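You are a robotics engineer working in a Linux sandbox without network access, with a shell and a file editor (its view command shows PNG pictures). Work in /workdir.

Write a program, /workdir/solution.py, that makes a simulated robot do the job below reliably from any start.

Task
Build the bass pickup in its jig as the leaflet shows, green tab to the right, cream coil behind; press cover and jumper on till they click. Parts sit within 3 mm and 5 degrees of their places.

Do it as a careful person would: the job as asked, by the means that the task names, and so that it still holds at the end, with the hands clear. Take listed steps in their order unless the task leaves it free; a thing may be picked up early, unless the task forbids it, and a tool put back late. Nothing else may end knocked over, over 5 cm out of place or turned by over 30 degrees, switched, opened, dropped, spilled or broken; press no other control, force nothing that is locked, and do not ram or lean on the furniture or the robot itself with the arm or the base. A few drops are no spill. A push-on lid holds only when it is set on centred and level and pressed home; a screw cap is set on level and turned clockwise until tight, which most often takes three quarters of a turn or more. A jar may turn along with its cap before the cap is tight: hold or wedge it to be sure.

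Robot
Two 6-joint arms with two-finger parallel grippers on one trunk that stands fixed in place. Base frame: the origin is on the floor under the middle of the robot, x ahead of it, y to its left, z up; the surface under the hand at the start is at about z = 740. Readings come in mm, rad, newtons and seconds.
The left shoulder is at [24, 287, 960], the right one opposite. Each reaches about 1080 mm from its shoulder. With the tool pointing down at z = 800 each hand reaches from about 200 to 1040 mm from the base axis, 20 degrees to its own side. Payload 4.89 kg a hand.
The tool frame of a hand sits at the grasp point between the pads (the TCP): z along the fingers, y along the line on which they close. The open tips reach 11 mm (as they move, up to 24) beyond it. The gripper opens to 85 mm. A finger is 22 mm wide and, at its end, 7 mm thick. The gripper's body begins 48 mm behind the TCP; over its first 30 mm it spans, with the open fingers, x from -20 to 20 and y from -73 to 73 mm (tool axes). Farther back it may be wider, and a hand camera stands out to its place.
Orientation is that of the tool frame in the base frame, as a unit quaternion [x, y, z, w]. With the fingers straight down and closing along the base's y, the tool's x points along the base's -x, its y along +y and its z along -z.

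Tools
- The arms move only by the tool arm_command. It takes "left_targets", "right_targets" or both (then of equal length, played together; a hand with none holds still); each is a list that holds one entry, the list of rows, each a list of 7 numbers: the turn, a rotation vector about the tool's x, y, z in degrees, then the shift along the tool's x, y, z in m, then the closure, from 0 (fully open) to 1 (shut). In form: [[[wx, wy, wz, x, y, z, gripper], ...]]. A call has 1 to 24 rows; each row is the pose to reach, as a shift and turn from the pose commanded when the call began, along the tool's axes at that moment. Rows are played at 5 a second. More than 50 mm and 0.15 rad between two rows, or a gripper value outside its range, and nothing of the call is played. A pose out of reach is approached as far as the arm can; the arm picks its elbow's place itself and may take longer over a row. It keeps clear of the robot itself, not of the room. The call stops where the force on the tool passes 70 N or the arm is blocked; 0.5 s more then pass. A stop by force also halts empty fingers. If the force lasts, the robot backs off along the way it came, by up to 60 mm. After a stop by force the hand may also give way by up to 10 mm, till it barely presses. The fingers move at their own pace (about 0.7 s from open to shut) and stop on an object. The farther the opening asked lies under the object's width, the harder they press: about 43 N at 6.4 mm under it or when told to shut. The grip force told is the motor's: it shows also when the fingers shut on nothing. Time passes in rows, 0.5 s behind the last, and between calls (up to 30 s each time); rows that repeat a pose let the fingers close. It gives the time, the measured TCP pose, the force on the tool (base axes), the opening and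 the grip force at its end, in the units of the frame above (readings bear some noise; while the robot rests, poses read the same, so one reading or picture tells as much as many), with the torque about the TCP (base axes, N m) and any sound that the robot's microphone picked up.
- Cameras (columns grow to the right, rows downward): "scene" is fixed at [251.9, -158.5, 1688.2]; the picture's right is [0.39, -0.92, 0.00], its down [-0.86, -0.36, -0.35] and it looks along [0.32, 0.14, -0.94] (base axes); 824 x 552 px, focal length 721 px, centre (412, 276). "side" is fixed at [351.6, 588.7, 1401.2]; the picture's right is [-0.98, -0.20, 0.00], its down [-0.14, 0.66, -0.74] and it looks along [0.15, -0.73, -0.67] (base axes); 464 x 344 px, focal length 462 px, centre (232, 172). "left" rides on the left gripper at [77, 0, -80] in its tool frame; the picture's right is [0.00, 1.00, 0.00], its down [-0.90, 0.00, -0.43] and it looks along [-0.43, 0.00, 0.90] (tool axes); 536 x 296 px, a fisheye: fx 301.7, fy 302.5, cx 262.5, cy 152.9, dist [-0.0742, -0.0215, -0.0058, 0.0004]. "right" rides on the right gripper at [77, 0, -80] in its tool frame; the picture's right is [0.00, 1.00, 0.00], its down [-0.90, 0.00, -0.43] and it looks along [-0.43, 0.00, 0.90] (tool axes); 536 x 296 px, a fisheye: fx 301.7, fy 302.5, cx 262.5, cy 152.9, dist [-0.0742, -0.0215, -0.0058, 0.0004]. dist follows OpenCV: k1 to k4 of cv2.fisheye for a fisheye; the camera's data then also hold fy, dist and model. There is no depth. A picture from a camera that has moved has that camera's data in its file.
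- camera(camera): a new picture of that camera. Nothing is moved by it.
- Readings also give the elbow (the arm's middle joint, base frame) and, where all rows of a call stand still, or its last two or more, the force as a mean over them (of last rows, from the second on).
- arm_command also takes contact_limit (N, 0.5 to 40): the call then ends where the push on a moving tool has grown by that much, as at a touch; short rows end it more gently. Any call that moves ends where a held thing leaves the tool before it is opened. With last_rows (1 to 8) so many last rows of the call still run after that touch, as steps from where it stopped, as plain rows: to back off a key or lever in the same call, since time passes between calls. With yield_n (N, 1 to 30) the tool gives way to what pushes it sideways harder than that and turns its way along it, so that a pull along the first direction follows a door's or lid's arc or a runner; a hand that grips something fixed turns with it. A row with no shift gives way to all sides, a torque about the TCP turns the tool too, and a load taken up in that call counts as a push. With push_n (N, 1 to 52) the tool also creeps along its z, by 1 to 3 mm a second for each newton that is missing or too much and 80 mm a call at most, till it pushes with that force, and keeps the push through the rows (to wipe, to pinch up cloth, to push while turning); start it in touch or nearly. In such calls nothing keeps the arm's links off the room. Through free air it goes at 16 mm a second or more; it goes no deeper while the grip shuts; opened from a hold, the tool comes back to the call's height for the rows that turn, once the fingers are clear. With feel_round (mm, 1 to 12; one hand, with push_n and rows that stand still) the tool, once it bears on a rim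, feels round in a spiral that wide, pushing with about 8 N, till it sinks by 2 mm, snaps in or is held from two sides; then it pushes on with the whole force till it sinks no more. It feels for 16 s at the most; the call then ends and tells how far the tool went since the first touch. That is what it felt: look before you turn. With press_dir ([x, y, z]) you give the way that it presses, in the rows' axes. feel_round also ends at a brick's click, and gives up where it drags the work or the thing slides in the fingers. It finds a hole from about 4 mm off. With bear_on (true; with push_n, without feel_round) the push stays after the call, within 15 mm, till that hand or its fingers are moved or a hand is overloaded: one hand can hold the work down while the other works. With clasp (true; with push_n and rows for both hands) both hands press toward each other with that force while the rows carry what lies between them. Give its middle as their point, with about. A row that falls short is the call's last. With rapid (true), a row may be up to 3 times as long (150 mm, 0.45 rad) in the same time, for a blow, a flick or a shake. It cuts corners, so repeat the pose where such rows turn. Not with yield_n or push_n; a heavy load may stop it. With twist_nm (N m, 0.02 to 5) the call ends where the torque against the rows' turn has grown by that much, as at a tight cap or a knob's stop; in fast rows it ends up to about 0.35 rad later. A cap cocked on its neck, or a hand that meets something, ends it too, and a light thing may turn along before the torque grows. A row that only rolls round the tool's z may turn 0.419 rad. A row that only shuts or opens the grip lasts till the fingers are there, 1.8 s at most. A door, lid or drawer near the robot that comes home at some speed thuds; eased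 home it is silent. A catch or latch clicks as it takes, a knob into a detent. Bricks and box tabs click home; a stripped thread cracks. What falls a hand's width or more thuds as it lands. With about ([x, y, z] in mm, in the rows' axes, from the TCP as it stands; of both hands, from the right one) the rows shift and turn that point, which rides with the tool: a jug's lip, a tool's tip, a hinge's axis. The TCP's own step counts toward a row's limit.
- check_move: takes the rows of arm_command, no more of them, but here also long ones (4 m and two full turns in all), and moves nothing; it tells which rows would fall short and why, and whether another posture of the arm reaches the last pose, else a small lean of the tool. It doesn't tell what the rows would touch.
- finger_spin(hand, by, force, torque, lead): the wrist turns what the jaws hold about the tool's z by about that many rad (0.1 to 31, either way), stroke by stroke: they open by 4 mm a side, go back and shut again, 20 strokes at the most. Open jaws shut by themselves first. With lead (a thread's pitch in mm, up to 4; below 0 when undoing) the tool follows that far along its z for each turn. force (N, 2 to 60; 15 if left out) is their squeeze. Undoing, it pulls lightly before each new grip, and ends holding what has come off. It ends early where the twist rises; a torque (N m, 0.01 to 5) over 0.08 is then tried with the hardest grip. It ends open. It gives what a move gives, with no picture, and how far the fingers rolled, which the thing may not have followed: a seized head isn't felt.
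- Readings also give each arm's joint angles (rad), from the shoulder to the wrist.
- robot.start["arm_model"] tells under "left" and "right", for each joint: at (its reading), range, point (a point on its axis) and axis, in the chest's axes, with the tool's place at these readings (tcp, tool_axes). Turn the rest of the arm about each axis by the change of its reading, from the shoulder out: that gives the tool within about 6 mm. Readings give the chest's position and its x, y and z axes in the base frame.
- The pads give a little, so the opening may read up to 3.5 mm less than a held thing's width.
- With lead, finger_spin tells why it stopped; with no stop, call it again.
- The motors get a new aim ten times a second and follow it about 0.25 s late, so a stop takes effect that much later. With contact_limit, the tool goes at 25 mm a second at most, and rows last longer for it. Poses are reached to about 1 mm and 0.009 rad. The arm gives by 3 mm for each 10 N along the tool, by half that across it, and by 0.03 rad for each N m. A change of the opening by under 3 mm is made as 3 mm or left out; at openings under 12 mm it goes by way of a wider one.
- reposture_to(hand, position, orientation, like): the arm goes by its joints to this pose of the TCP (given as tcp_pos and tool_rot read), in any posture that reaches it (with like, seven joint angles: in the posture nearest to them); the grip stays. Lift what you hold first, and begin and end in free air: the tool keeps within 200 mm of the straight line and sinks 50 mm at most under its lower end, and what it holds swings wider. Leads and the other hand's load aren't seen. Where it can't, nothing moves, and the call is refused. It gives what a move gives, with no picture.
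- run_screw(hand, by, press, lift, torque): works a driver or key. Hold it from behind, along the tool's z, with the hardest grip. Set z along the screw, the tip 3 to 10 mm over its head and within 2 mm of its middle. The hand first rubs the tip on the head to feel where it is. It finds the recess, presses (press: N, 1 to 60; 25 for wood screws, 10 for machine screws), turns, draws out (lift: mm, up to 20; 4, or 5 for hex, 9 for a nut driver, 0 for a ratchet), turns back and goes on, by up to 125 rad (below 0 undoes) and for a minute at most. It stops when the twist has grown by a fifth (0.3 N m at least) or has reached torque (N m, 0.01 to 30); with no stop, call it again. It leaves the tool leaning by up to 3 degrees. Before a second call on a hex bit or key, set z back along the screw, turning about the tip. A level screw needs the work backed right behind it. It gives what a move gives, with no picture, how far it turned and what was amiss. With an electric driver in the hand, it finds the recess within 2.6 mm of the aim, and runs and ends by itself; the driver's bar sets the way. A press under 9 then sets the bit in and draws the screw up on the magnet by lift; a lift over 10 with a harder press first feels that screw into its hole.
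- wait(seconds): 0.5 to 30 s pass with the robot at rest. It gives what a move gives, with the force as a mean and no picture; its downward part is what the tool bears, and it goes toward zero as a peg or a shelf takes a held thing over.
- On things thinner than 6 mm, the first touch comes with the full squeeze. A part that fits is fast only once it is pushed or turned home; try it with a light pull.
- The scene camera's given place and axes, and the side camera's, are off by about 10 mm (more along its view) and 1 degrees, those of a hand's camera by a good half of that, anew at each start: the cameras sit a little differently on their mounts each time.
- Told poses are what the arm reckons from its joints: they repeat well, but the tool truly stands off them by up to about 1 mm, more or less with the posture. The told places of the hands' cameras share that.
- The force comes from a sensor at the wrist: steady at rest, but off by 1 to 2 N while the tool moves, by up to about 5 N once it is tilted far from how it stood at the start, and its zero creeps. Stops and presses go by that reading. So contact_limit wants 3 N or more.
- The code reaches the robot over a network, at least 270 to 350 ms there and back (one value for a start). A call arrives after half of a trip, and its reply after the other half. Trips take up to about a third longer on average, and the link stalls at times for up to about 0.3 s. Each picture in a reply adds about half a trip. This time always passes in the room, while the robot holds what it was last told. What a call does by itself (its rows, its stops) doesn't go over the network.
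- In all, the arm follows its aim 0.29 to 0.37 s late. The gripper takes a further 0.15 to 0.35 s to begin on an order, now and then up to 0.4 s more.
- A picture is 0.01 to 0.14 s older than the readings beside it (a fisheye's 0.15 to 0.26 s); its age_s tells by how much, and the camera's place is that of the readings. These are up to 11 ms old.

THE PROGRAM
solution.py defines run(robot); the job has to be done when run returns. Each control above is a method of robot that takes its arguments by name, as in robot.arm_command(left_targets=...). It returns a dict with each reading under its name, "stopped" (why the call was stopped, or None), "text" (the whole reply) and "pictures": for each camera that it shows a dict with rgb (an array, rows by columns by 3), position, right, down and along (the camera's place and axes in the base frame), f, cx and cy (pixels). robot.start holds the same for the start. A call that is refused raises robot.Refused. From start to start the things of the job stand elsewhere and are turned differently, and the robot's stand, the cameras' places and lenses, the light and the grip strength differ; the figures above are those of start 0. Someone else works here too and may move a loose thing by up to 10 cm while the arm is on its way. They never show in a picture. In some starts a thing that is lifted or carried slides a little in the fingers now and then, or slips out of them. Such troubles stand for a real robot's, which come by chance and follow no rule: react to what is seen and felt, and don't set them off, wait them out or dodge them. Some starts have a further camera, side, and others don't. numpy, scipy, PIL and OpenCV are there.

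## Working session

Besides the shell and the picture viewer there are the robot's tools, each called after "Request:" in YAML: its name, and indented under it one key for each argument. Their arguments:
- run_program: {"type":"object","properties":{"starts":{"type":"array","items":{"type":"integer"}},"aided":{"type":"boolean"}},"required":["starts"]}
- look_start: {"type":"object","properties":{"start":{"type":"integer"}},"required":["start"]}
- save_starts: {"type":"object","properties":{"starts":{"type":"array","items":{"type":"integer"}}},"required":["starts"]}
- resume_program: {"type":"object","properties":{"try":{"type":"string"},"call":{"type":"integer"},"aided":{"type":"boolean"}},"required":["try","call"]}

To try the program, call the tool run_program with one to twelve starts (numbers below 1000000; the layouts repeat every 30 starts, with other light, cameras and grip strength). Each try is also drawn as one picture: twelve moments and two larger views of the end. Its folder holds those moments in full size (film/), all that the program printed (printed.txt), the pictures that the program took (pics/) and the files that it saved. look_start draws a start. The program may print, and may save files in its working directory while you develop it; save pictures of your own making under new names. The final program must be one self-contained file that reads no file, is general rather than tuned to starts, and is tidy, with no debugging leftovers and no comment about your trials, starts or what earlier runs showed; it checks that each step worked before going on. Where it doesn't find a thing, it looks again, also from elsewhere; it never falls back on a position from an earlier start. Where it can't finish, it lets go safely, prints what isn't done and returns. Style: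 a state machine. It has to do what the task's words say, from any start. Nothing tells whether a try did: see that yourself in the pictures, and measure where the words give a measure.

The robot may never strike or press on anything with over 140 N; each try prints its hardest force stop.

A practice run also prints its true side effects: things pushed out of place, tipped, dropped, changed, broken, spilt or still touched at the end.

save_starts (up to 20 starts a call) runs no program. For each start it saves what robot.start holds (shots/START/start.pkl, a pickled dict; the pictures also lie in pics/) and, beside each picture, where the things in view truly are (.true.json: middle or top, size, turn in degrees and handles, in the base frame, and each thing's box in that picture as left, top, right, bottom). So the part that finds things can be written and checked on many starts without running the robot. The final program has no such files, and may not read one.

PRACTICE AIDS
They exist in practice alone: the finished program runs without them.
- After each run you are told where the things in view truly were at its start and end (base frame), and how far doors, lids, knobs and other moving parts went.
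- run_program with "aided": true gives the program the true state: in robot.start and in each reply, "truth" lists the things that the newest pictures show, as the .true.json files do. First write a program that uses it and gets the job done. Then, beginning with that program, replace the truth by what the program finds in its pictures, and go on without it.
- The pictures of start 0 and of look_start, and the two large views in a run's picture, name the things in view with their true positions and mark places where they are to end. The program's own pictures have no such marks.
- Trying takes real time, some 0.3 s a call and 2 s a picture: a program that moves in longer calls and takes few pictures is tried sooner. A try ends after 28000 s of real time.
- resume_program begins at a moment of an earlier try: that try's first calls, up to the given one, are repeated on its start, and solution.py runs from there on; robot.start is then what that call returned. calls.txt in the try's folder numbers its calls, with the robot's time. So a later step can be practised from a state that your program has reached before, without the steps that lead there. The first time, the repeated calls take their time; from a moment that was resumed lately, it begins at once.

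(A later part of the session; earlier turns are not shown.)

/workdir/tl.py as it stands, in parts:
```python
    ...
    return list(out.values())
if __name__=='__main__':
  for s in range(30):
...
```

```bash
cd /workdir; python3 - <<'E'
import pickle,numpy as np
for s in range(30):
    d=pickle.load(open(f'shots/{s}/start.pkl','rb'))
    P=d['pictures']
    print(s,d['left_tcp_pos'],d['right_tcp_pos'],d['left_tool_rot'],d['chest position'],list(P),P['scene']['position'],P['scene']['f'],P['left']['f'],P['left']['cx'],P['left']['cy'],P['left']['rgb'].shape[:2])
E
```

```text
0 [539.9, 151.3, 1079.4] [575.1, -278.2, 1067.5] [0.0, 1.0, 0.0, -0.001] [0.1, 0.1, 960.1] ['scene', 'right', 'left', 'side'] [ 251.9 -158.5 1688.2] 721.4 301.7 262.5 152.9 (296, 536)
1 [512.7, 226.0, 1066.8] [584.6, -125.7, 1048.3] [0.0, 1.0, 0.0, 0.0] [-0.1, 0.1, 960.1] ['scene', 'right', 'left', 'side'] [ 263.6   74.7 1751.7] 607.7 301.7 262.5 152.9 (296, 536)
2 [548.8, 360.9, 990.0] [592.6, -198.4, 1048.7] [0.0, 1.0, 0.0, 0.0] [0.1, -0.0, 960.1] ['scene', 'right', 'left', 'side'] [ 179.   181.8 1664.4] 758.3 301.7 262.5 152.9 (296, 536)
3 [620.8, 309.2, 1083.3] [540.6, -147.8, 1007.1] [-0.001, 1.0, -0.001, 0.0] [-0.1, 0.0, 959.9] ['scene', 'right', 'left', 'side'] [ 702.3   54.7 1713.8] 625.0 301.7 262.5 152.9 (296, 536)
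4 [564.8, 333.1, 1053.9] [538.6, -156.0, 1052.2] [0.0, 1.0, 0.001, 0.0] [0.0, -0.2, 960.0] ['scene', 'right', 'left', 'side'] [ 349.4   60.1 1697. ] 625.7 301.7 262.5 152.9 (296, 536)
5 [704.8, 377.9, 997.6] [644.1, -234.6, 1053.1] [0.0, 1.0, 0.0, 0.0] [0.1, 0.2, 959.9] ['scene', 'right', 'left', 'side'] [ 336.9  263.7 1654.5] 589.4 301.7 262.5 152.9 (296, 536)
6 [637.6, 246.7, 982.9] [652.3, -283.0, 983.2] [0.0, 1.0, 0.0, 0.0] [0.1, -0.0, 959.7] ['scene', 'right', 'left', 'side'] [ 174.2 -142.2 1651.3] 666.8 301.7 262.5 152.9 (296, 536)
7 [578.0, 290.2, 1080.0] [684.9, -303.4, 1063.8] [0.0, 1.0, 0.0, 0.0] [-0.1, 0.0, 960.0] ['scene', 'right', 'left', 'side'] [ 219.6   38.9 1691.4] 675.0 301.7 262.5 152.9 (296, 536)
8 [515.4, 322.1, 1060.3] [553.8, -87.3, 1037.2] [-0.001, 1.0, -0.001, 0.0] [0.1, 0.0, 960.0] ['scene', 'right', 'left', 'side'] [ 210.3    2.6 1651.5] 740.9 301.7 262.5 152.9 (296, 536)
9 [672.5, 315.1, 1083.9] [507.7, -237.7, 1025.1] [0.0, 1.0, -0.001, 0.0] [0.2, 0.1, 960.1] ['scene', 'right', 'left', 'side'] [ 280.8  131.9 1785.9] 660.9 301.7 262.5 152.9 (296, 536)
10 [579.6, 324.7, 1073.7] [574.9, -203.1, 1063.1] [0.0, 1.0, 0.0, 0.001] [-0.1, 0.0, 959.9] ['scene', 'right', 'left', 'side'] [ 272.5  -53.2 1700.1] 637.2 301.7 262.5 152.9 (296, 536)
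11 [666.1, 299.2, 1052.7] [569.1, -209.0, 1043.2] [0.0, 1.0, 0.0, -0.001] [-0.0, 0.1, 959.9] ['scene', 'right', 'left', 'side'] [ 314.5  -70.2 1713. ] 675.4 301.7 262.5 152.9 (296, 536)
12 [578.7, 143.5, 1000.9] [690.2, -408.4, 1005.6] [0.0, 1.0, 0.0, 0.0] [0.1, 0.2, 960.0] ['scene', 'right', 'left', 'side'] [ 130.4  -13.6 1702. ] 758.3 301.7 262.5 152.9 (296, 536)
13 [532.4, 174.9, 1033.6] [569.3, -254.7, 1081.0] [0.0, 1.0, 0.0, 0.0] [0.0, -0.2, 960.0] ['scene', 'right', 'left', 'side'] [ 350.7   11.3 1752.7] 622.3 301.7 262.5 152.9 (296, 536)
14 [631.1, 261.5, 1026.3] [615.5, -233.3, 1053.8] [0.0, 1.0, 0.0, 0.0] [-0.0, -0.1, 960.2] ['scene', 'right', 'left', 'side'] [ 227.1  212.8 1732.9] 636.4 301.7 262.5 152.9 (296, 536)
15 [663.4, 413.4, 993.6] [541.9, -142.8, 994.7] [0.0, 1.0, 0.001, 0.001] [-0.0, 0.0, 960.1] ['scene', 'right', 'left', 'side'] [ 271.7  184.5 1770.2] 626.5 301.7 262.5 152.9 (296, 536)
16 [523.1, 318.3, 1073.9] [616.7, -138.3, 989.7] [-0.001, 1.0, -0.001, 0.001] [0.1, -0.0, 959.8] ['scene', 'right', 'left', 'side'] [ 204.9  -84.9 1715.6] 752.6 301.7 262.5 152.9 (296, 536)
17 [592.3, 312.0, 1027.6] [528.9, -185.5, 999.3] [-0.001, 1.0, -0.001, -0.001] [-0.0, -0.0, 960.0] ['scene', 'right', 'left', 'side'] [ 129.3   21.3 1730.5] 655.7 301.7 262.5 152.9 (296, 536)
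18 [538.1, 456.1, 1045.2] [557.7, -55.1, 1070.7] [0.0, 1.0, 0.0, 0.0] [0.1, 0.0, 959.8] ['scene', 'right', 'left', 'side'] [ 248.7   99.8 1747.2] 758.3 301.7 262.5 152.9 (296, 536)
19 [554.1, 310.9, 1057.4] [529.1, -184.7, 1024.9] [0.0, 1.0, 0.0, 0.001] [-0.0, -0.0, 960.1] ['scene', 'right', 'left', 'side'] [ 211.7 -158.5 1649.9] 615.3 301.7 262.5 152.9 (296, 536)
20 [590.9, 470.6, 999.8] [538.5, -157.2, 992.0] [0.0, 1.0, 0.0, 0.0] [0.1, -0.1, 960.1] ['scene', 'right', 'left', 'side'] [ 151.5  123.4 1745.4] 758.3 301.7 262.5 152.9 (296, 536)
21 [662.6, 251.4, 1029.4] [601.2, -215.1, 1082.8] [0.0, 1.0, 0.0, 0.0] [0.1, -0.3, 959.8] ['scene', 'right', 'left', 'side'] [ 191.4  156.2 1694.6] 640.9 301.7 262.5 152.9 (296, 536)
22 [536.7, 162.5, 1032.9] [675.9, -275.2, 1060.2] [0.0, 1.0, 0.0, 0.0] [0.1, 0.0, 960.0] ['scene', 'right', 'left', 'side'] [ 305.8  -89.8 1687.9] 720.8 301.7 262.5 152.9 (296, 536)
23 [528.5, 187.9, 1058.5] [660.0, -290.5, 990.0] [-0.001, 1.0, 0.0, 0.0] [0.0, 0.0, 959.9] ['scene', 'right', 'left', 'side'] [ 299.4  -42.4 1697.1] 689.9 301.7 262.5 152.9 (296, 536)
24 [636.1, 318.4, 1082.0] [552.1, -95.9, 1003.2] [0.0, 1.0, 0.0, 0.001] [0.1, -0.0, 960.2] ['scene', 'right', 'left', 'side'] [ 323.3   46.2 1716.3] 691.3 301.7 262.5 152.9 (296, 536)
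25 [691.6, 417.9, 1044.6] [591.6, -164.3, 1066.0] [0.0, 1.0, 0.0, 0.0] [-0.0, -0.0, 960.2] ['scene', 'right', 'left', 'side'] [ 450.6  111.4 1802.5] 714.2 301.7 262.5 152.9 (296, 536)
26 [539.8, 283.4, 1011.0] [536.9, -161.1, 1025.0] [0.0, 1.0, -0.001, -0.001] [-0.1, 0.0, 959.9] ['scene', 'right', 'left', 'side'] [ 275.8  163.7 1657.6] 720.5 301.7 262.5 152.9 (296, 536)
27 [517.9, 214.8, 1079.7] [678.2, -219.1, 982.5] [0.0, 1.0, 0.0, 0.0] [-0.2, 0.2, 959.9] ['scene', 'right', 'left', 'side'] [ 197.1  130.4 1674.5] 754.4 301.7 262.5 152.9 (296, 536)
28 [564.0, 267.2, 1047.7] [589.5, -259.5, 995.6] [-0.003, 1.0, 0.001, 0.001] [-0.0, -0.1, 960.1] ['scene', 'right', 'left', 'side'] [ 302.   145.  1707.5] 751.6 301.7 262.5 152.9 (296, 536)
29 [528.3, 354.8, 984.3] [537.4, -158.7, 1019.7] [0.0, 1.0, 0.0, 0.0] [0.0, -0.0, 959.9] ['scene', 'right', 'left', 'side'] [ 212.9  186.8 1690.7] 699.4 301.7 262.5 152.9 (296, 536)
```

View /workdir/runs/003_start24/pics/000_scene.png

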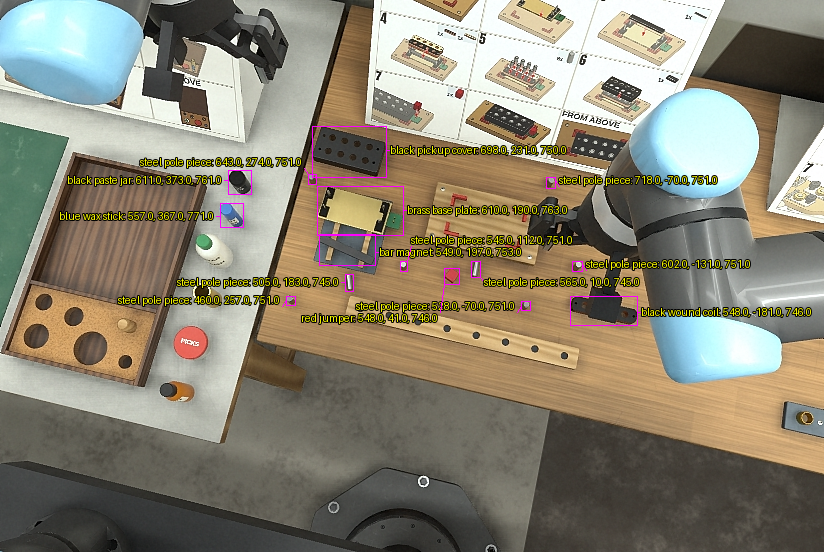

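```bash
cd /workdir; cat > base.py <<'E'
import numpy as np, cv2, pickle
from scipy.spatial.transform import Rotation as Rot, Slerp
DOWN=np.array([[-1.,0,0],[0,1,0],[0,0,-1]])
def Rz(d): return Rot.from_euler('z',d,degrees=True).as_matrix()
def Ry(d): return Rot.from_euler('y',d,degrees=True).as_matrix()
def Rx(d): return Rot.from_euler('x',d,degrees=True).as_matrix()
class Arm:
    def __init__(s,robot,side,st):
        s.robot=robot; s.side=side; s.g=0.; s.upd(st)
    def upd(s,r):
        s.r=r
        s.p=np.array(r[s.side+'_tcp_pos'],float); s.R=Rot.from_quat(r[s.side+'_tool_rot']).as_matrix()
        s.w=r[s.side+'_gripper_width']; s.F=np.array(r[s.side+'_ft_force'])
    def move(s,p=None,R=None,g=None,step=45,astep=0.14,hold=0,**kw):
        p=s.p.copy() if p is None else np.array(p,float); R=s.R if R is None else R
        if g is not None: s.g=g
        while True:
            d=s.R.T@(p-s.p); w=Rot.from_matrix(s.R.T@R).as_rotvec()
            n=max(1,int(np.ceil(max(np.linalg.norm(d)/step,np.linalg.norm(w)/astep))))
            m=min(n,24-hold)
            rows=[[*np.degrees(w*k/n),*(d*k/n/1000),s.g] for k in range(1,m+1)]
            rows+= [rows[-1]]*hold
            r=s.robot.arm_command(**{s.side+'_targets':[[[float(x) for x in row] for row in rows]]},**kw)
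            s.upd(r)
            if m==n or r['stopped']: return r
    def pic(s):
        return s.robot.camera(camera=s.side)['pictures'][s.side]
    def lookat(s,target,dist,yaw=0,pitch=0,**kw):
        R=Rz(yaw)@Ry(pitch)@DOWN
        al=R@np.array([-0.43,0,0.903])
        cam=np.array(target)-al*dist
        return s.move(cam-R@np.array([77,0,-80.]),R,**kw)
E
cat base.py > solution.py; cat >> solution.py <<'E'
def run(robot):
    L=Arm(robot,'left',robot.start); Rr=Arm(robot,'right',robot.start)
    r=Rr.move([500,-420,1050]); print(r['text']); print(r.keys(), r['pictures'].keys())
    def shot(A):
        p=A.pic(); print(A.side,A.p,A.r['stopped'])
    L.move([500,100,1000])
    L.lookat([557,188,760],170,0,25);shot(L)
    L.lookat([557,188,760],190,0,0);shot(L)
    L.lookat([557,188,760],190,0,-15);shot(L)
    L.move([500,100,1000],DOWN)
    L.lookat([600,10,750],190,0,25);shot(L)
    L.lookat([590,10,750],200,0,0);shot(L)
    for z in (800,880,960):
      for y in (130,10,-110):
        L.lookat([730+(z-760)*0.45,y,z],230,0,-35);shot(L)
    L.move([500,300,1050],DOWN)
    Rr.lookat([596,-173,750],180,0,25);shot(Rr)
    Rr.lookat([596,-173,750],190,0,0);shot(Rr)
    Rr.lookat([486,-72,760],170,0,25);shot(Rr)
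    Rr.lookat([486,-72,760],190,0,0);shot(Rr)
    for yaw in (-61,29,119,-151):
        Rr.move(Rr.p+[0,0,50])
        Rr.lookat([490,-232,746],170,yaw,-20);shot(Rr)
E
```

```text
(no output)
```

Request:
run_program:
  starts: [12]

```text
start 12: the program ran to its end; ended at 72 s after 52 calls; force stops 0; side effects: none; picture: runs/004_start12/film.png
truly, at the start (base frame, mm): brass base plate middle [557.0, 188.0, 763.0], turned -90.0 degrees; bar magnet middle [491.0, 196.0, 753.0], turned -90.0 degrees; cream wound coil middle [640.0, -179.0, 746.0], turned -90.0 degrees; black wound coil middle [553.0, -167.0, 746.0], turned -82.0 degrees; steel pole piece middle [422.0, -263.0, 751.0], turned -36.0 degrees; steel pole piece middle [398.0, 208.0, 751.0], turned 68.0 degrees; steel pole piece middle [470.0, -164.0, 751.0], turned -10.0 degrees; steel pole piece middle [508.0, 13.0, 751.0], turned 131.0 degrees; steel pole piece middle [601.0, -201.0, 751.0], turned -149.0 degrees; steel pole piece middle [607.0, -93.0, 751.0], turned 80.0 degrees; steel pole piece middle [466.0, 51.0, 751.0], turned -103.0 degrees; steel pole piece middle [678.0, -239.0, 751.0], turned -59.0 degrees; black pickup cover middle [486.0, -72.0, 750.0], turned -95.0 degrees; red jumper middle [490.0, -232.0, 746.0], turned -151.0 degrees; tuner plate middle [623.0, -431.0, 746.0], turned -92.0 degrees; tuner plate middle [623.0, -342.0, 746.0], turned -85.0 degrees
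truly, at the end (base frame, mm): brass base plate middle [557.0, 188.0, 763.0], turned -90.0 degrees; bar magnet middle [491.0, 196.0, 753.0], turned -90.0 degrees; cream wound coil middle [640.0, -179.0, 746.0], turned -90.0 degrees; black wound coil middle [553.0, -167.0, 746.0], turned -82.0 degrees; steel pole piece middle [422.0, -263.0, 751.0], turned -36.0 degrees; steel pole piece middle [398.0, 208.0, 751.0], turned 68.0 degrees; steel pole piece middle [470.0, -164.0, 751.0], turned -10.0 degrees; steel pole piece middle [508.0, 13.0, 751.0], turned 131.0 degrees; steel pole piece middle [601.0, -201.0, 751.0], turned -149.0 degrees; steel pole piece middle [607.0, -93.0, 751.0], turned 80.0 degrees; steel pole piece middle [466.0, 51.0, 751.0], turned -103.0 degrees; steel pole piece middle [678.0, -239.0, 751.0], turned -59.0 degrees; black pickup cover middle [486.0, -72.0, 750.0], turned -95.0 degrees; red jumper middle [490.0, -232.0, 746.0], turned -151.0 degrees; tuner plate middle [511.0, -338.0, 746.0], turned -94.0 degrees; tuner plate middle [623.0, -342.0, 746.0], turned -85.0 degrees
clock: 1.9
left_tcp_pos: [578.7, 143.4, 1000.9]
left_tool_rot: [0.0, 1.0, 0.0, -0.001]
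left_ft_force: [-0.2, 0.1, 0.2]
left_moment: [-0.04, -0.02, -0.02]
left_gripper_width: 85.2
left_grip_force: 0.0
left_joint angles: [0.26, 0.244, 0.0, 1.663, 1.906, 1.571, 0.258]
left_elbow: [157.0, 387.1, 1372.1]
right_tcp_pos: [499.9, -419.8, 1049.6]
right_tool_rot: [0.001, 1.0, 0.001, 0.002]
right_ft_force: [-0.1, 0.3, -0.5]
right_moment: [-0.04, -0.01, 0.0]
right_gripper_width: 85.2
right_grip_force: 0.0
right_joint angles: [-0.311, -0.15, 0.0, 1.95, 1.801, 1.569, -0.309]
right_elbow: [2.1, -393.8, 1380.0]
right joints allow a turn about the tool's z of: [3.316, -2.618]
chest position: [-0.0, 0.2, 960.0]
chest axes: [[1.0, -0.0001, 0.0001], [0.0001, 1.0, 0.0], [-0.0001, 0.0, 1.0]]
dict_keys(['stopped', 'text', 'clock', 'left_tcp_pos', 'left_tool_rot', 'left_ft_force', 'left_moment', 'left_gripper_width', 'left_grip_force', 'left_joint angles', 'left_elbow', 'right_tcp_pos', 'right_tool_rot', 'right_ft_force', 'right_moment', 'right_gripper_width', 'right_grip_force', 'right_joint angles', 'right_elbow', "right joints allow a turn about the tool's z of", 'chest position', 'chest axes', 'pictures']) dict_keys([])
left [591.4 187.9 824.5] None
left [551.4 187.6 852.3] None
left [529.3 188.  846.6] None
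left [635.1  10.3 835.9] None
left [581.3   9.7 850.7] None
left [656.1 130.4 891.9] None
left [657.4   9.5 891.4] None
left [ 656.4 -109.8  892.3] None
left [693.4 130.7 970.8] None
left [693.2   9.4 972.1] None
left [ 692.4 -110.   972. ] None
left [ 729.   130.3 1052.6] None
left [ 729.3    9.9 1051.8] None
left [ 728.7 -110.2 1052.1] None
right [ 628.7 -173.9  824.9] None
right [ 591.2 -173.7  842. ] None
right [521.2 -70.7 824.7] None
right [481.1 -71.9 851.7] None
right [ 478.5 -213.3  816. ] None
right [ 472.2 -242.   816.3] None
right [ 500.6 -250.7  816.1] None
right [ 505.9 -227.9  830.9] None
```

```bash
cd /workdir; ls runs/004_start12 runs/004_start12/pics | head -70; head -8 runs/004_start12/calls.txt; cat > mont.py <<'E'
import sys,cv2,numpy as np,glob
def mont(ims,cols,out,sc=1.0):
    ims=[cv2.resize(i,None,fx=sc,fy=sc,interpolation=cv2.INTER_CUBIC) for i in ims]
    h=max(i.shape[0] for i in ims); w=max(i.shape[1] for i in ims)
    rows=(len(ims)+cols-1)//cols
    M=np.zeros((rows*h,cols*w,3),np.uint8)
    for k,i in enumerate(ims):
        M[k//cols*h:k//cols*h+i.shape[0],k%cols*w:k%cols*w+i.shape[1]]=i
    cv2.imwrite(out,M)
if __name__=='__main__':
    out,cols,sc=sys.argv[1],int(sys.argv[2]),float(sys.argv[3])
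    ims=[]
    for f in sys.argv[4:]:
        i=cv2.imread(f); cv2.putText(i,f.split('/')[-1][:-4],(2,10),0,0.4,(0,255,255),1); ims.append(i)
    mont(ims,cols,out,sc)
E
F=($(ls runs/004_start12/pics/*.png | grep -v 000_)); echo ${#F[@]}; python3 mont.py v/a.png 2 1.6 ${F[@]:0:5}; python3 mont.py v/b.png 3 1.1 ${F[@]:5:9};  python3 mont.py v/c.png 2 1.5 ${F[@]:14:8}
```

```text
runs/004_start12:
calls.txt
film
film.png
pics
printed.txt
solution.py

runs/004_start12/pics:
000_left.json
000_left.png
000_right.json
000_right.png
000_scene.json
000_scene.png
000_side.json
000_side.png
005_left.json
005_left.png
007_left.json
007_left.png
009_left.json
009_left.png
013_left.json
013_left.png
015_left.json
015_left.png
018_left.json
018_left.png
020_left.json
020_left.png
022_left.json
022_left.png
025_left.json
025_left.png
027_left.json
027_left.png
029_left.json
029_left.png
032_left.json
032_left.png
034_left.json
034_left.png
036_left.json
036_left.png
040_right.json
040_right.png
043_right.json
043_right.png
045_right.json
045_right.png
048_right.json
048_right.png
051_right.json
051_right.png
055_right.json
055_right.png
060_right.json
060_right.png
063_right.json
063_right.png
1 1.9 s arm_command
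2 3.3 s arm_command
3 5.2 s arm_command
4 5.6 s camera
5 7.5 s arm_command
6 7.8 s camera
7 9.4 s arm_command
8 9.7 s camera
22
```

View /workdir/v/a.png

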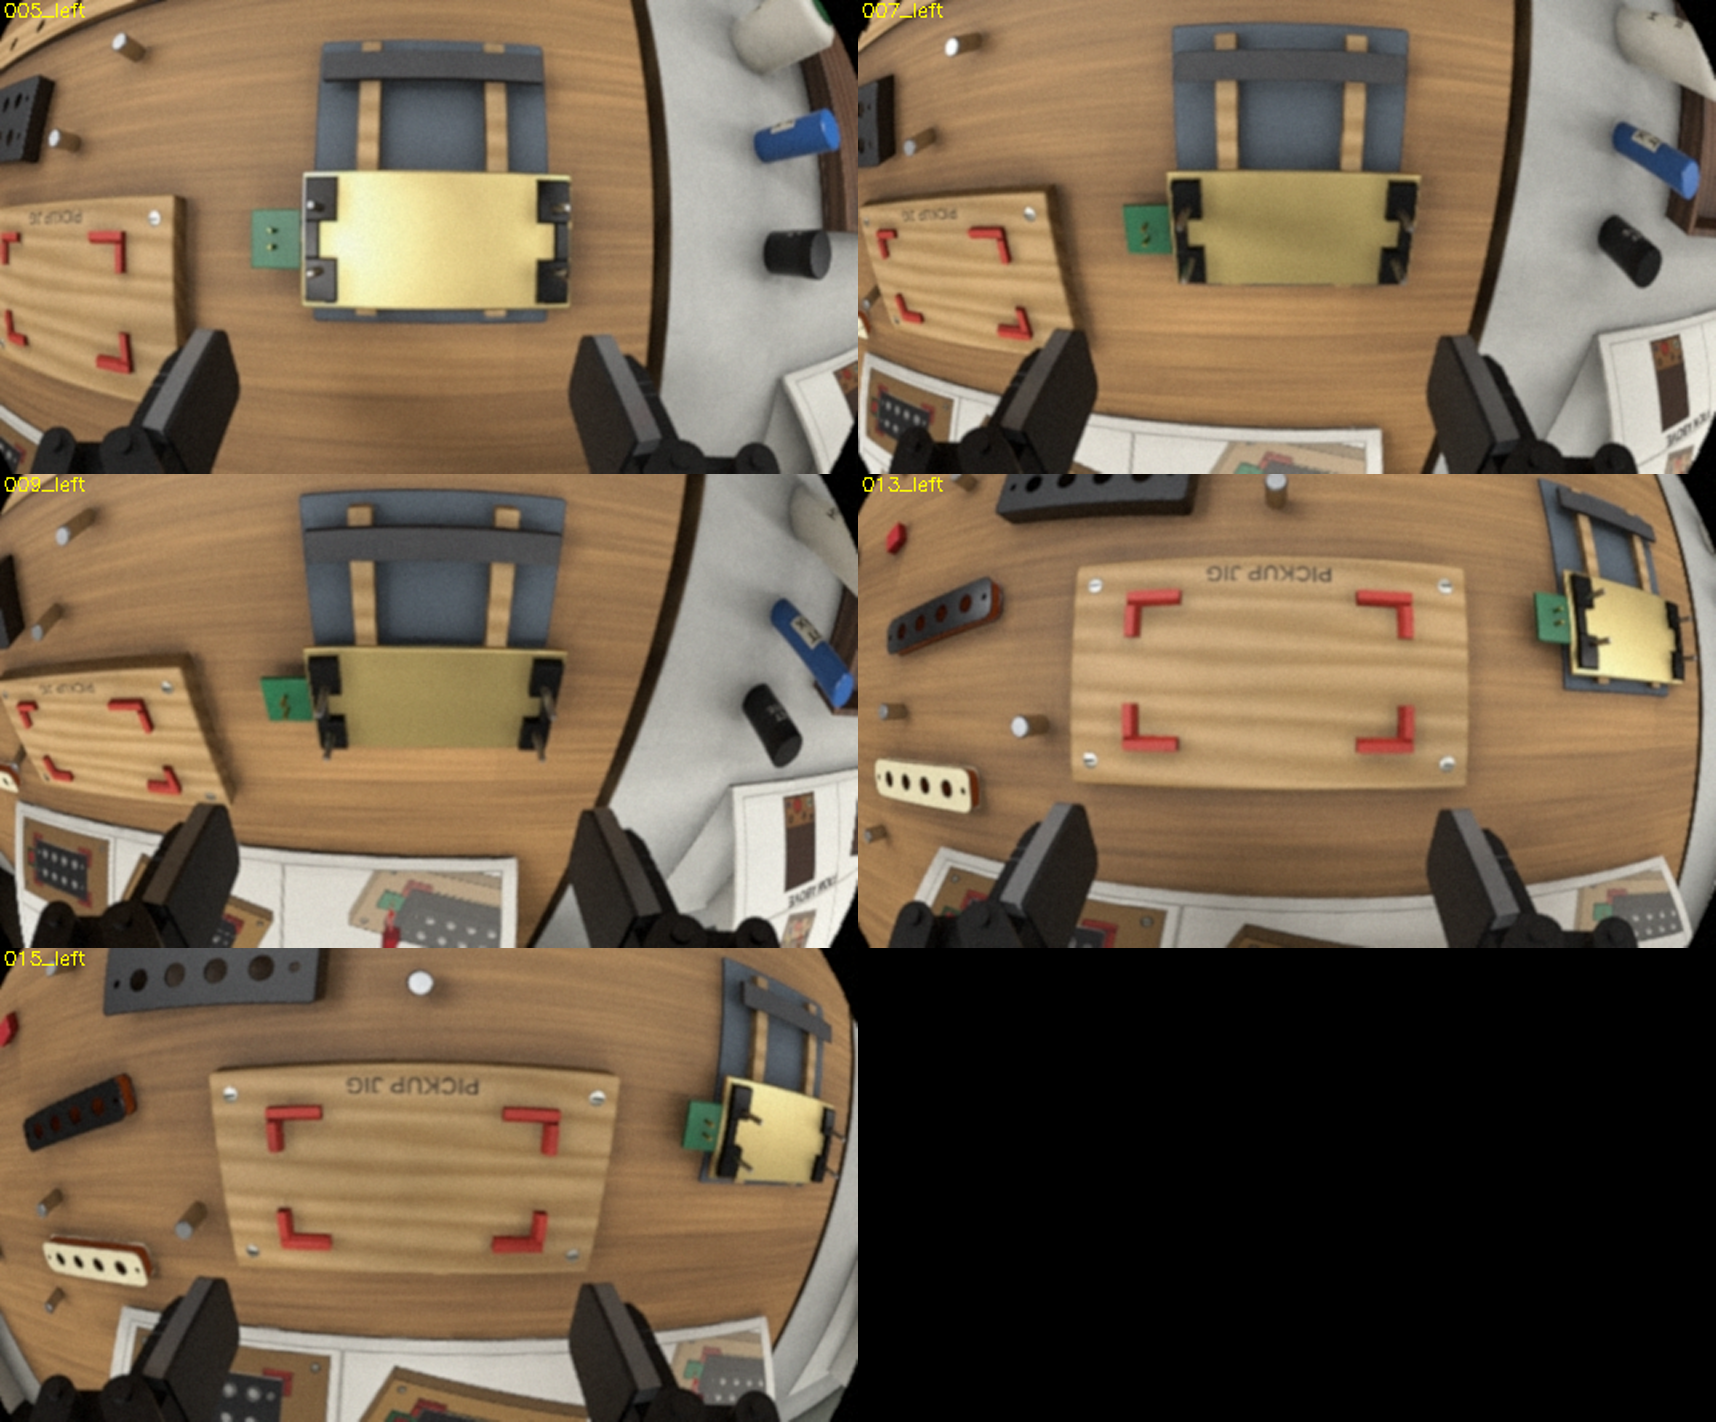

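View /workdir/v/b.png

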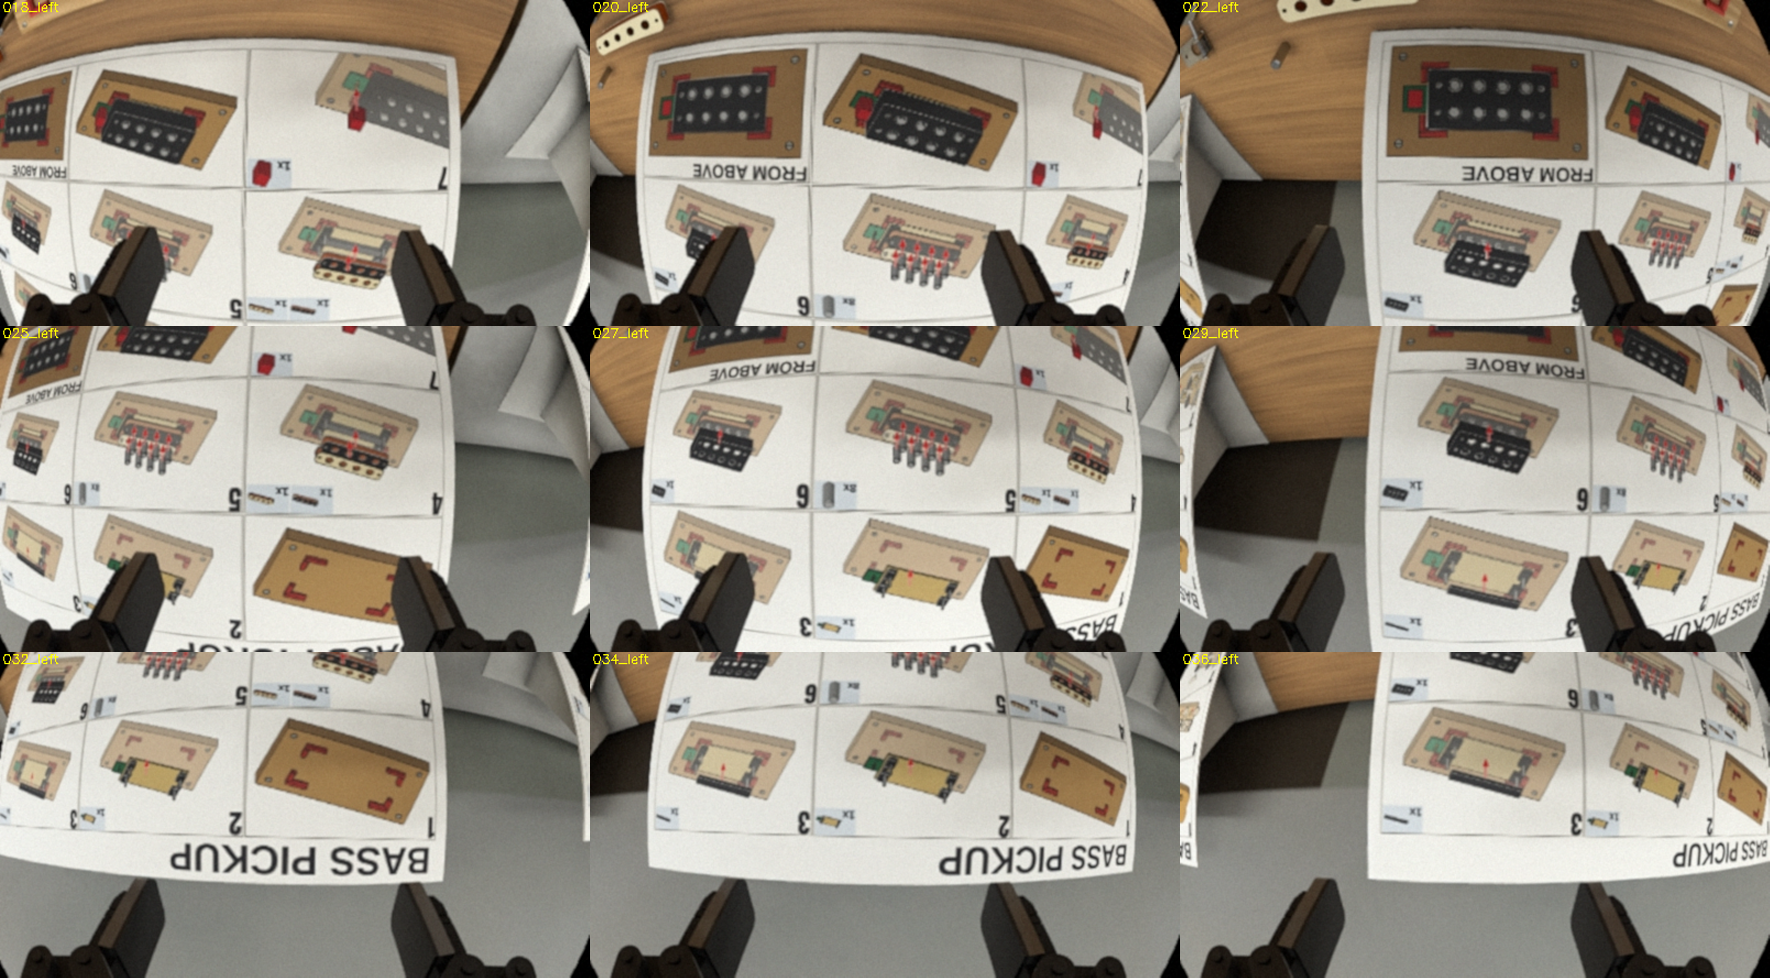

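View /workdir/v/c.png

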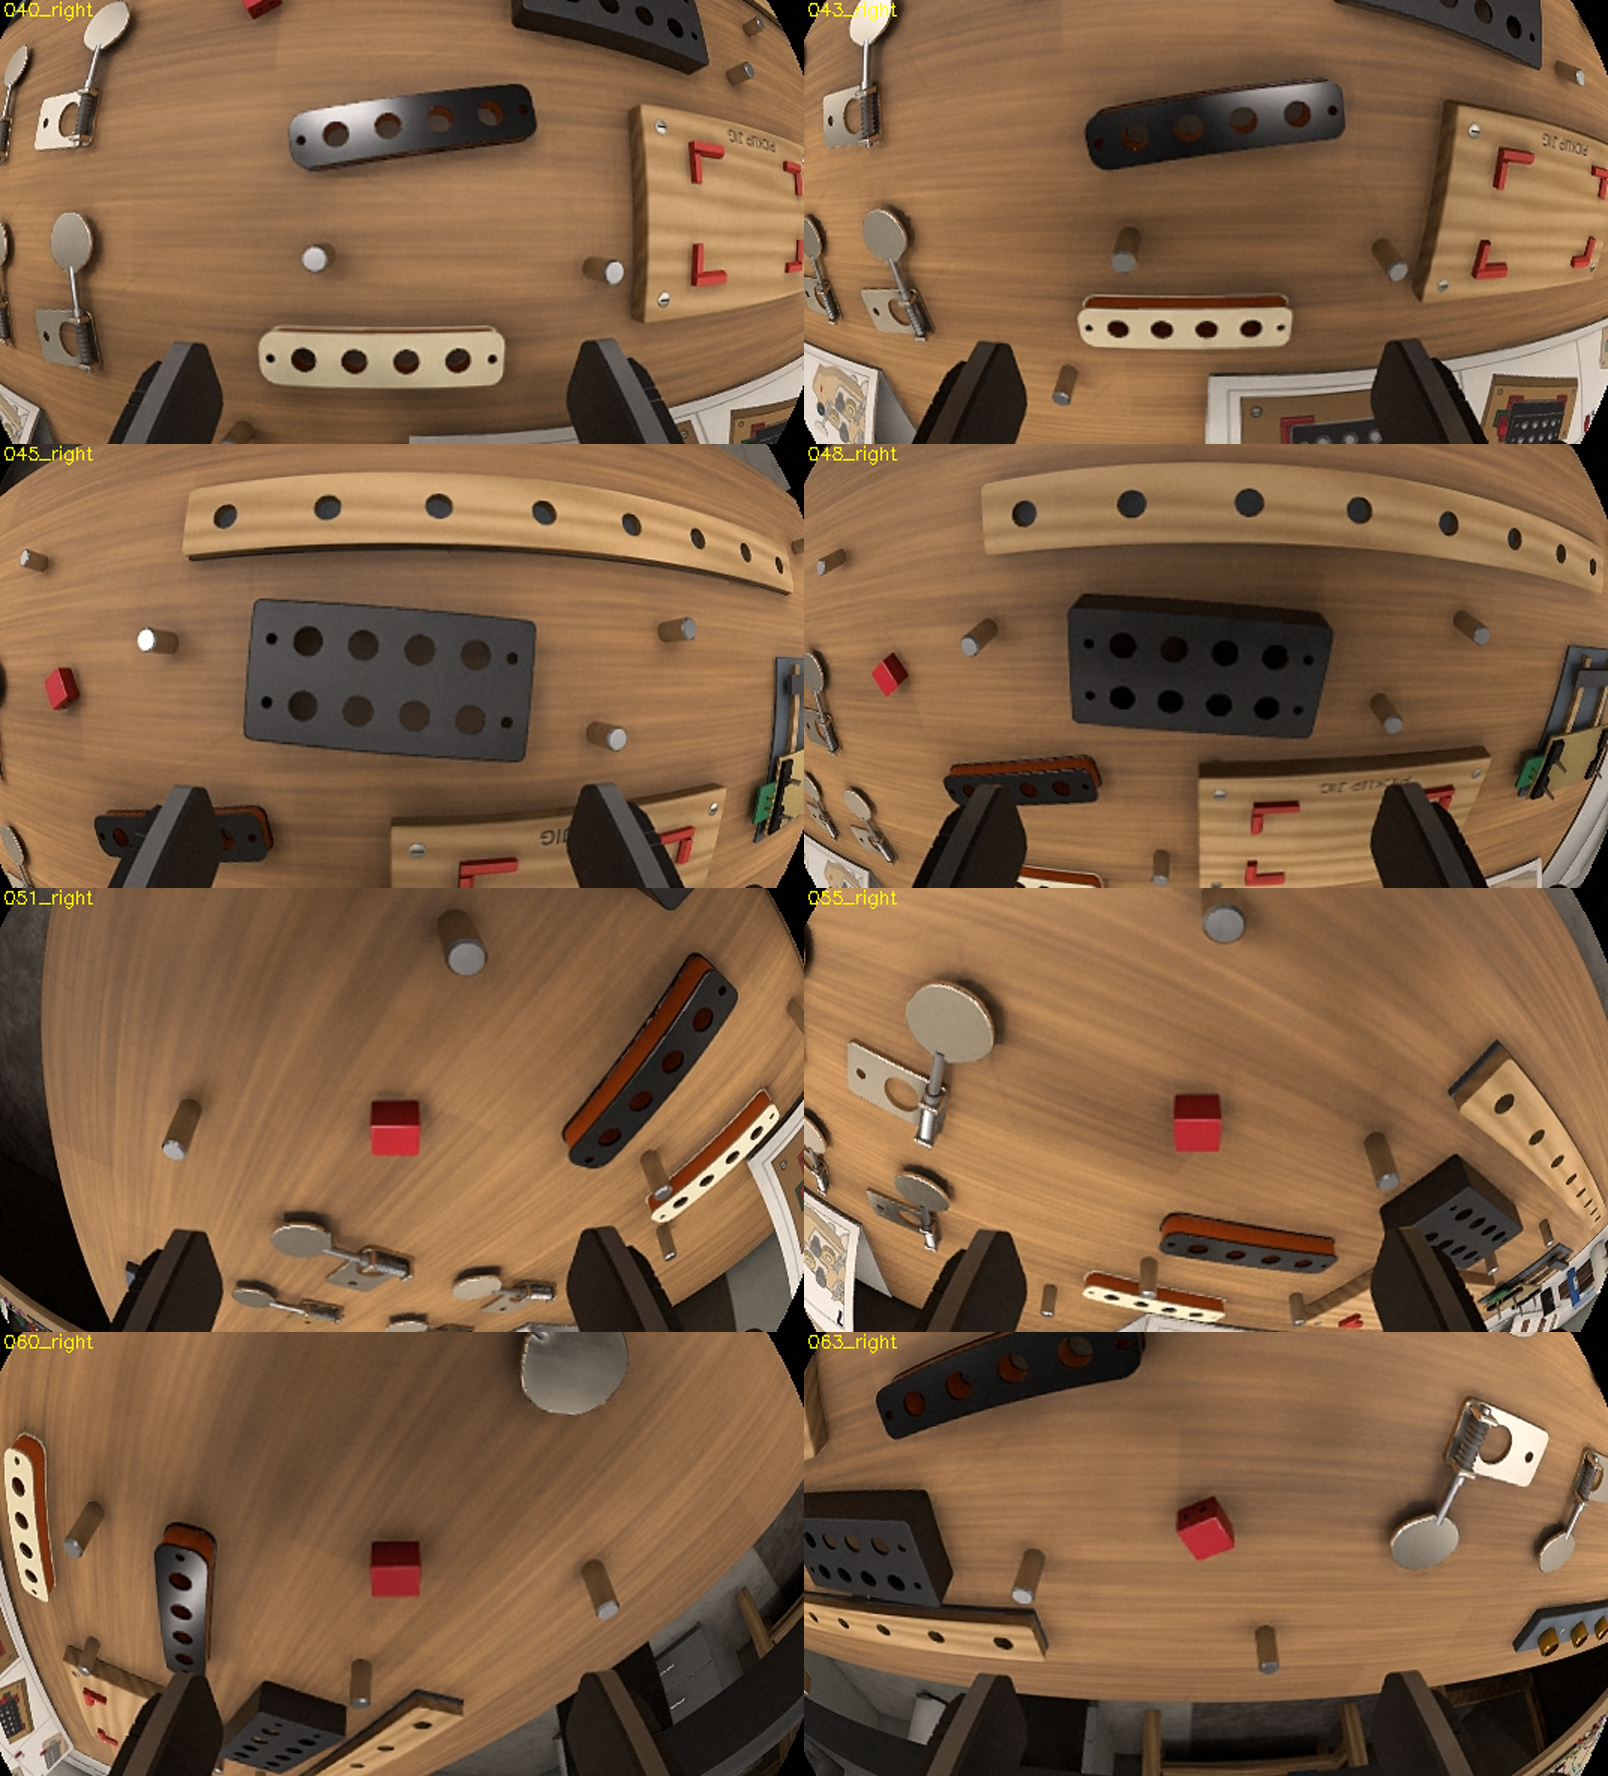

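```bash
cd /workdir; python3 - <<'E'
import pickle,numpy as np,cv2
from scipy.spatial.transform import Rotation as Rot
for s in range(30):
    d=pickle.load(open(f'shots/{s}/start.pkl','rb'))
    o=[]
    for h in ('left','right'):
        P=d['pictures'][h]; R=Rot.from_quat(d[h+'_tool_rot']).as_matrix()
        g=cv2.cvtColor(P['rgb'],cv2.COLOR_RGB2GRAY).astype(np.float32)
        a=cv2.GaussianBlur(g,(0,0),0.7);b=cv2.GaussianBlur(g,(0,0),2)
        ga=np.hypot(*np.gradient(a)); gb=np.hypot(*np.gradient(b))
        m=gb>np.percentile(gb,97)
        o.append(f"{h} {np.round(R.T@(P['position']-d[h+'_tcp_pos']),1)} sharp {np.percentile(ga[m]/gb[m],80):.2f} med {np.median(P['rgb'][20:150,100:400].reshape(-1,3),0)}")
    print(s,*o)
E
```

```text
0 left [ 77.3   0.  -80.6] sharp 1.85 med [197. 162. 118.] right [ 76.2  -0.2 -78.4] sharp 2.05 med [184. 141.  98.]
1 left [ 77.2   0.4 -80.6] sharp 2.15 med [181. 144. 104.] right [ 76.7  -0.2 -78.9] sharp 1.84 med [171. 133.  91.]
2 left [ 76.7   0.  -80.7] sharp 1.82 med [180. 147. 107.] right [ 77.4   0.3 -78.8] sharp 2.01 med [203. 152.  99.]
3 left [ 77.   -0.2 -80.4] sharp 1.79 med [147. 123.  90.] right [ 77.    0.5 -79.3] sharp 2.02 med [183. 141.  92.]
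4 left [ 77.   -0.2 -80.3] sharp 1.77 med [187. 162. 127.] right [ 77.    0.5 -78.8] sharp 1.96 med [204. 158. 108.]
5 left [ 76.7  -0.1 -80.9] sharp 2.10 med [203. 165. 123.] right [ 77.1   0.6 -78.7] sharp 2.03 med [188. 144.  97.]
6 left [ 76.9   0.1 -80.4] sharp 2.05 med [163. 131.  91.] right [ 77.2  -0.3 -78.9] sharp 2.12 med [164. 120.  79.]
7 left [ 77.1  -0.1 -80.7] sharp 1.67 med [152. 128.  99.] right [ 76.9  -0.1 -79.1] sharp 2.10 med [153. 115.  79.]
8 left [ 76.8   0.1 -80.8] sharp 1.69 med [185. 158. 116.] right [ 77.4   0.1 -78.7] sharp 2.23 med [197. 149.  96.]
9 left [ 77.1  -0.5 -80.4] sharp 1.74 med [188. 174. 151.] right [ 79.5   0.2 -78. ] sharp 2.01 med [190. 146.  93.]
10 left [ 76.8  -0.2 -80.6] sharp 2.05 med [164. 133. 101.] right [ 76.7  -0.2 -79.5] sharp 2.04 med [170. 135.  94.]
11 left [ 77.2   0.  -80.4] sharp 2.05 med [157. 140. 117.] right [ 77.    0.5 -79.2] sharp 2.03 med [154. 121.  79.]
12 left [ 77.    0.3 -80.7] sharp 1.77 med [173. 136.  97.] right [ 76.7  -0.2 -78.8] sharp 2.27 med [141.  105.5  72. ]
13 left [ 76.8   0.2 -80.8] sharp 1.90 med [167. 131.  93.] right [ 77.1  -0.5 -79.2] sharp 2.18 med [166. 130.  88.]
14 left [ 77.1   0.1 -80.5] sharp 1.99 med [174. 144. 102.] right [ 76.3   0.1 -79. ] sharp 2.23 med [171. 138.  95.]
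15 left [ 77.    0.3 -80.4] sharp 1.87 med [196. 191. 182.] right [ 76.6   0.  -79.1] sharp 2.02 med [176. 138.  92.]
16 left [ 77.1   0.2 -80.7] sharp 1.98 med [202. 173. 132.] right [ 76.4   0.7 -78.9] sharp 1.94 med [166. 129.  89.]
17 left [ 77.    0.1 -80.3] sharp 2.11 med [166. 132.  91.] right [ 77.4  -0.2 -79.2] sharp 2.25 med [157. 121.  80.]
18 left [ 76.6   0.2 -80.7] sharp 2.04 med [188. 156. 114.] right [ 77.2  -0.2 -79.3] sharp 2.30 med [178. 139.  94.]
19 left [ 77.    0.1 -80.7] sharp 2.00 med [152. 116.  84.] right [ 77.   -0.7 -79. ] sharp 1.90 med [172. 128.  86.]
20 left [ 77.2   0.2 -80.8] sharp 2.08 med [182. 163. 156.] right [ 76.9   0.1 -78.9] sharp 2.07 med [186. 148. 103.]
21 left [ 76.9   0.2 -80.7] sharp 2.04 med [182. 143. 101.] right [ 77.2  -0.4 -78.6] sharp 2.23 med [192. 146. 102.]
22 left [ 77.    0.  -80.4] sharp 1.82 med [195. 152. 106.] right [ 77.   -0.2 -78.7] sharp 2.26 med [165. 125.  86.]
23 left [ 76.7  -0.1 -80.5] sharp 1.90 med [222. 192. 147.] right [ 77.5   0.1 -78.6] sharp 2.06 med [163. 122.  85.]
24 left [ 76.8  -0.4 -80.6] sharp 1.92 med [159. 136.  97.] right [ 77.4   0.3 -79.2] sharp 1.91 med [190. 138.  87.]
25 left [ 77.1   0.1 -80.7] sharp 2.11 med [160. 152. 141.] right [ 76.7   0.5 -78.9] sharp 1.85 med [200. 147.  97.]
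26 left [ 77.   -0.1 -80.5] sharp 2.11 med [172. 141. 116.] right [ 76.8   0.2 -79.4] sharp 2.04 med [193. 148. 105.]
27 left [ 76.7   0.  -80.7] sharp 1.90 med [209. 166. 117.] right [ 77.1  -0.1 -79.1] sharp 2.14 med [164. 124.  86.]
28 left [ 76.9   0.2 -80.5] sharp 2.12 med [179. 139. 101.] right [ 76.5   0.4 -79. ] sharp 2.18 med [163. 128.  88.]
29 left [ 76.9   0.  -80.6] sharp 1.98 med [167. 142. 102.] right [ 76.5  -0.1 -79.5] sharp 2.06 med [187. 143.  95.]
```

```bash
cd /workdir; cat base.py > solution.py; cat >> solution.py <<'E'
def run(robot):
    L=Arm(robot,'left',robot.start); A=Arm(robot,'right',robot.start)
    out=[]
    L.move([450,520,1050])
    def shot(tag):
        A.move(hold=2)
        r=robot.camera(camera='right'); p=r['pictures']['right']
        out.append((tag,p,A.p.copy(),A.R.copy(),A.w)); print(tag,A.p,A.r['stopped'],list(r.keys()) if len(out)==1 else '')
    A.move([500,-100,1000])
    J=[600,10,750]
    for yaw,pitch,d in [(0,25,200),(0,0,200),(0,-20,200),(45,0,190),(90,0,190),(90,20,160),(90,-15,200),(0,10,260),(-45,0,190),(-90,0,190),(-90,20,160),(-90,-15,200)]:
        A.lookat(J,d,yaw,pitch); shot('jig')
    A.move([540,100,900],DOWN)
    for yaw,pitch,d in [(0,25,160),(0,0,170),(0,-25,180),(45,0,170),(90,0,170),(90,-20,170),(-45,0,170),(-90,0,170),(-90,-20,170)]:
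        A.lookat([550,188,760],d,yaw,pitch); shot('plate')
    A.move([540,0,900],DOWN)
    for yaw,pitch,d in [(0,25,150),(0,-10,160),(90,0,160)]:
        A.lookat([486,-72,760],d,yaw,pitch); shot('cover')
    for yaw,pitch,d in [(90,0,170),(0,25,160),(0,-25,170)]:
        A.lookat([640,-179,752],d,yaw,pitch); shot('cream')
    A.move([500,-232,900],DOWN)
    for yaw,pitch,d in [(-118,-25,150),(-118,0,150)]:
        A.lookat([490,-232,746],d,yaw,pitch); shot('jumper')
    A.move([420,-340,850],DOWN)
    for g in (0,0.2,0.4,0.6,0.75,0.85,0.9,1.0):
        A.move([420,-340,790],DOWN,g=g,hold=5); A.move([420,-340,772],DOWN); shot('finger')
        r=A.move([420,-340,742],DOWN,step=1.5,contact_limit=4)
        print(g,A.w,A.p,A.F,r['stopped'])
        r=A.move(hold=2); print('   ',A.p,A.F)
        r=A.move(A.p+[0,0,1],hold=2); print('   ',A.p,A.F)
    print(r['text'])
    A.move([420,-340,850])
    pickle.dump(out,open('data.pkl','wb'))
E
```

```text
(no output)
```

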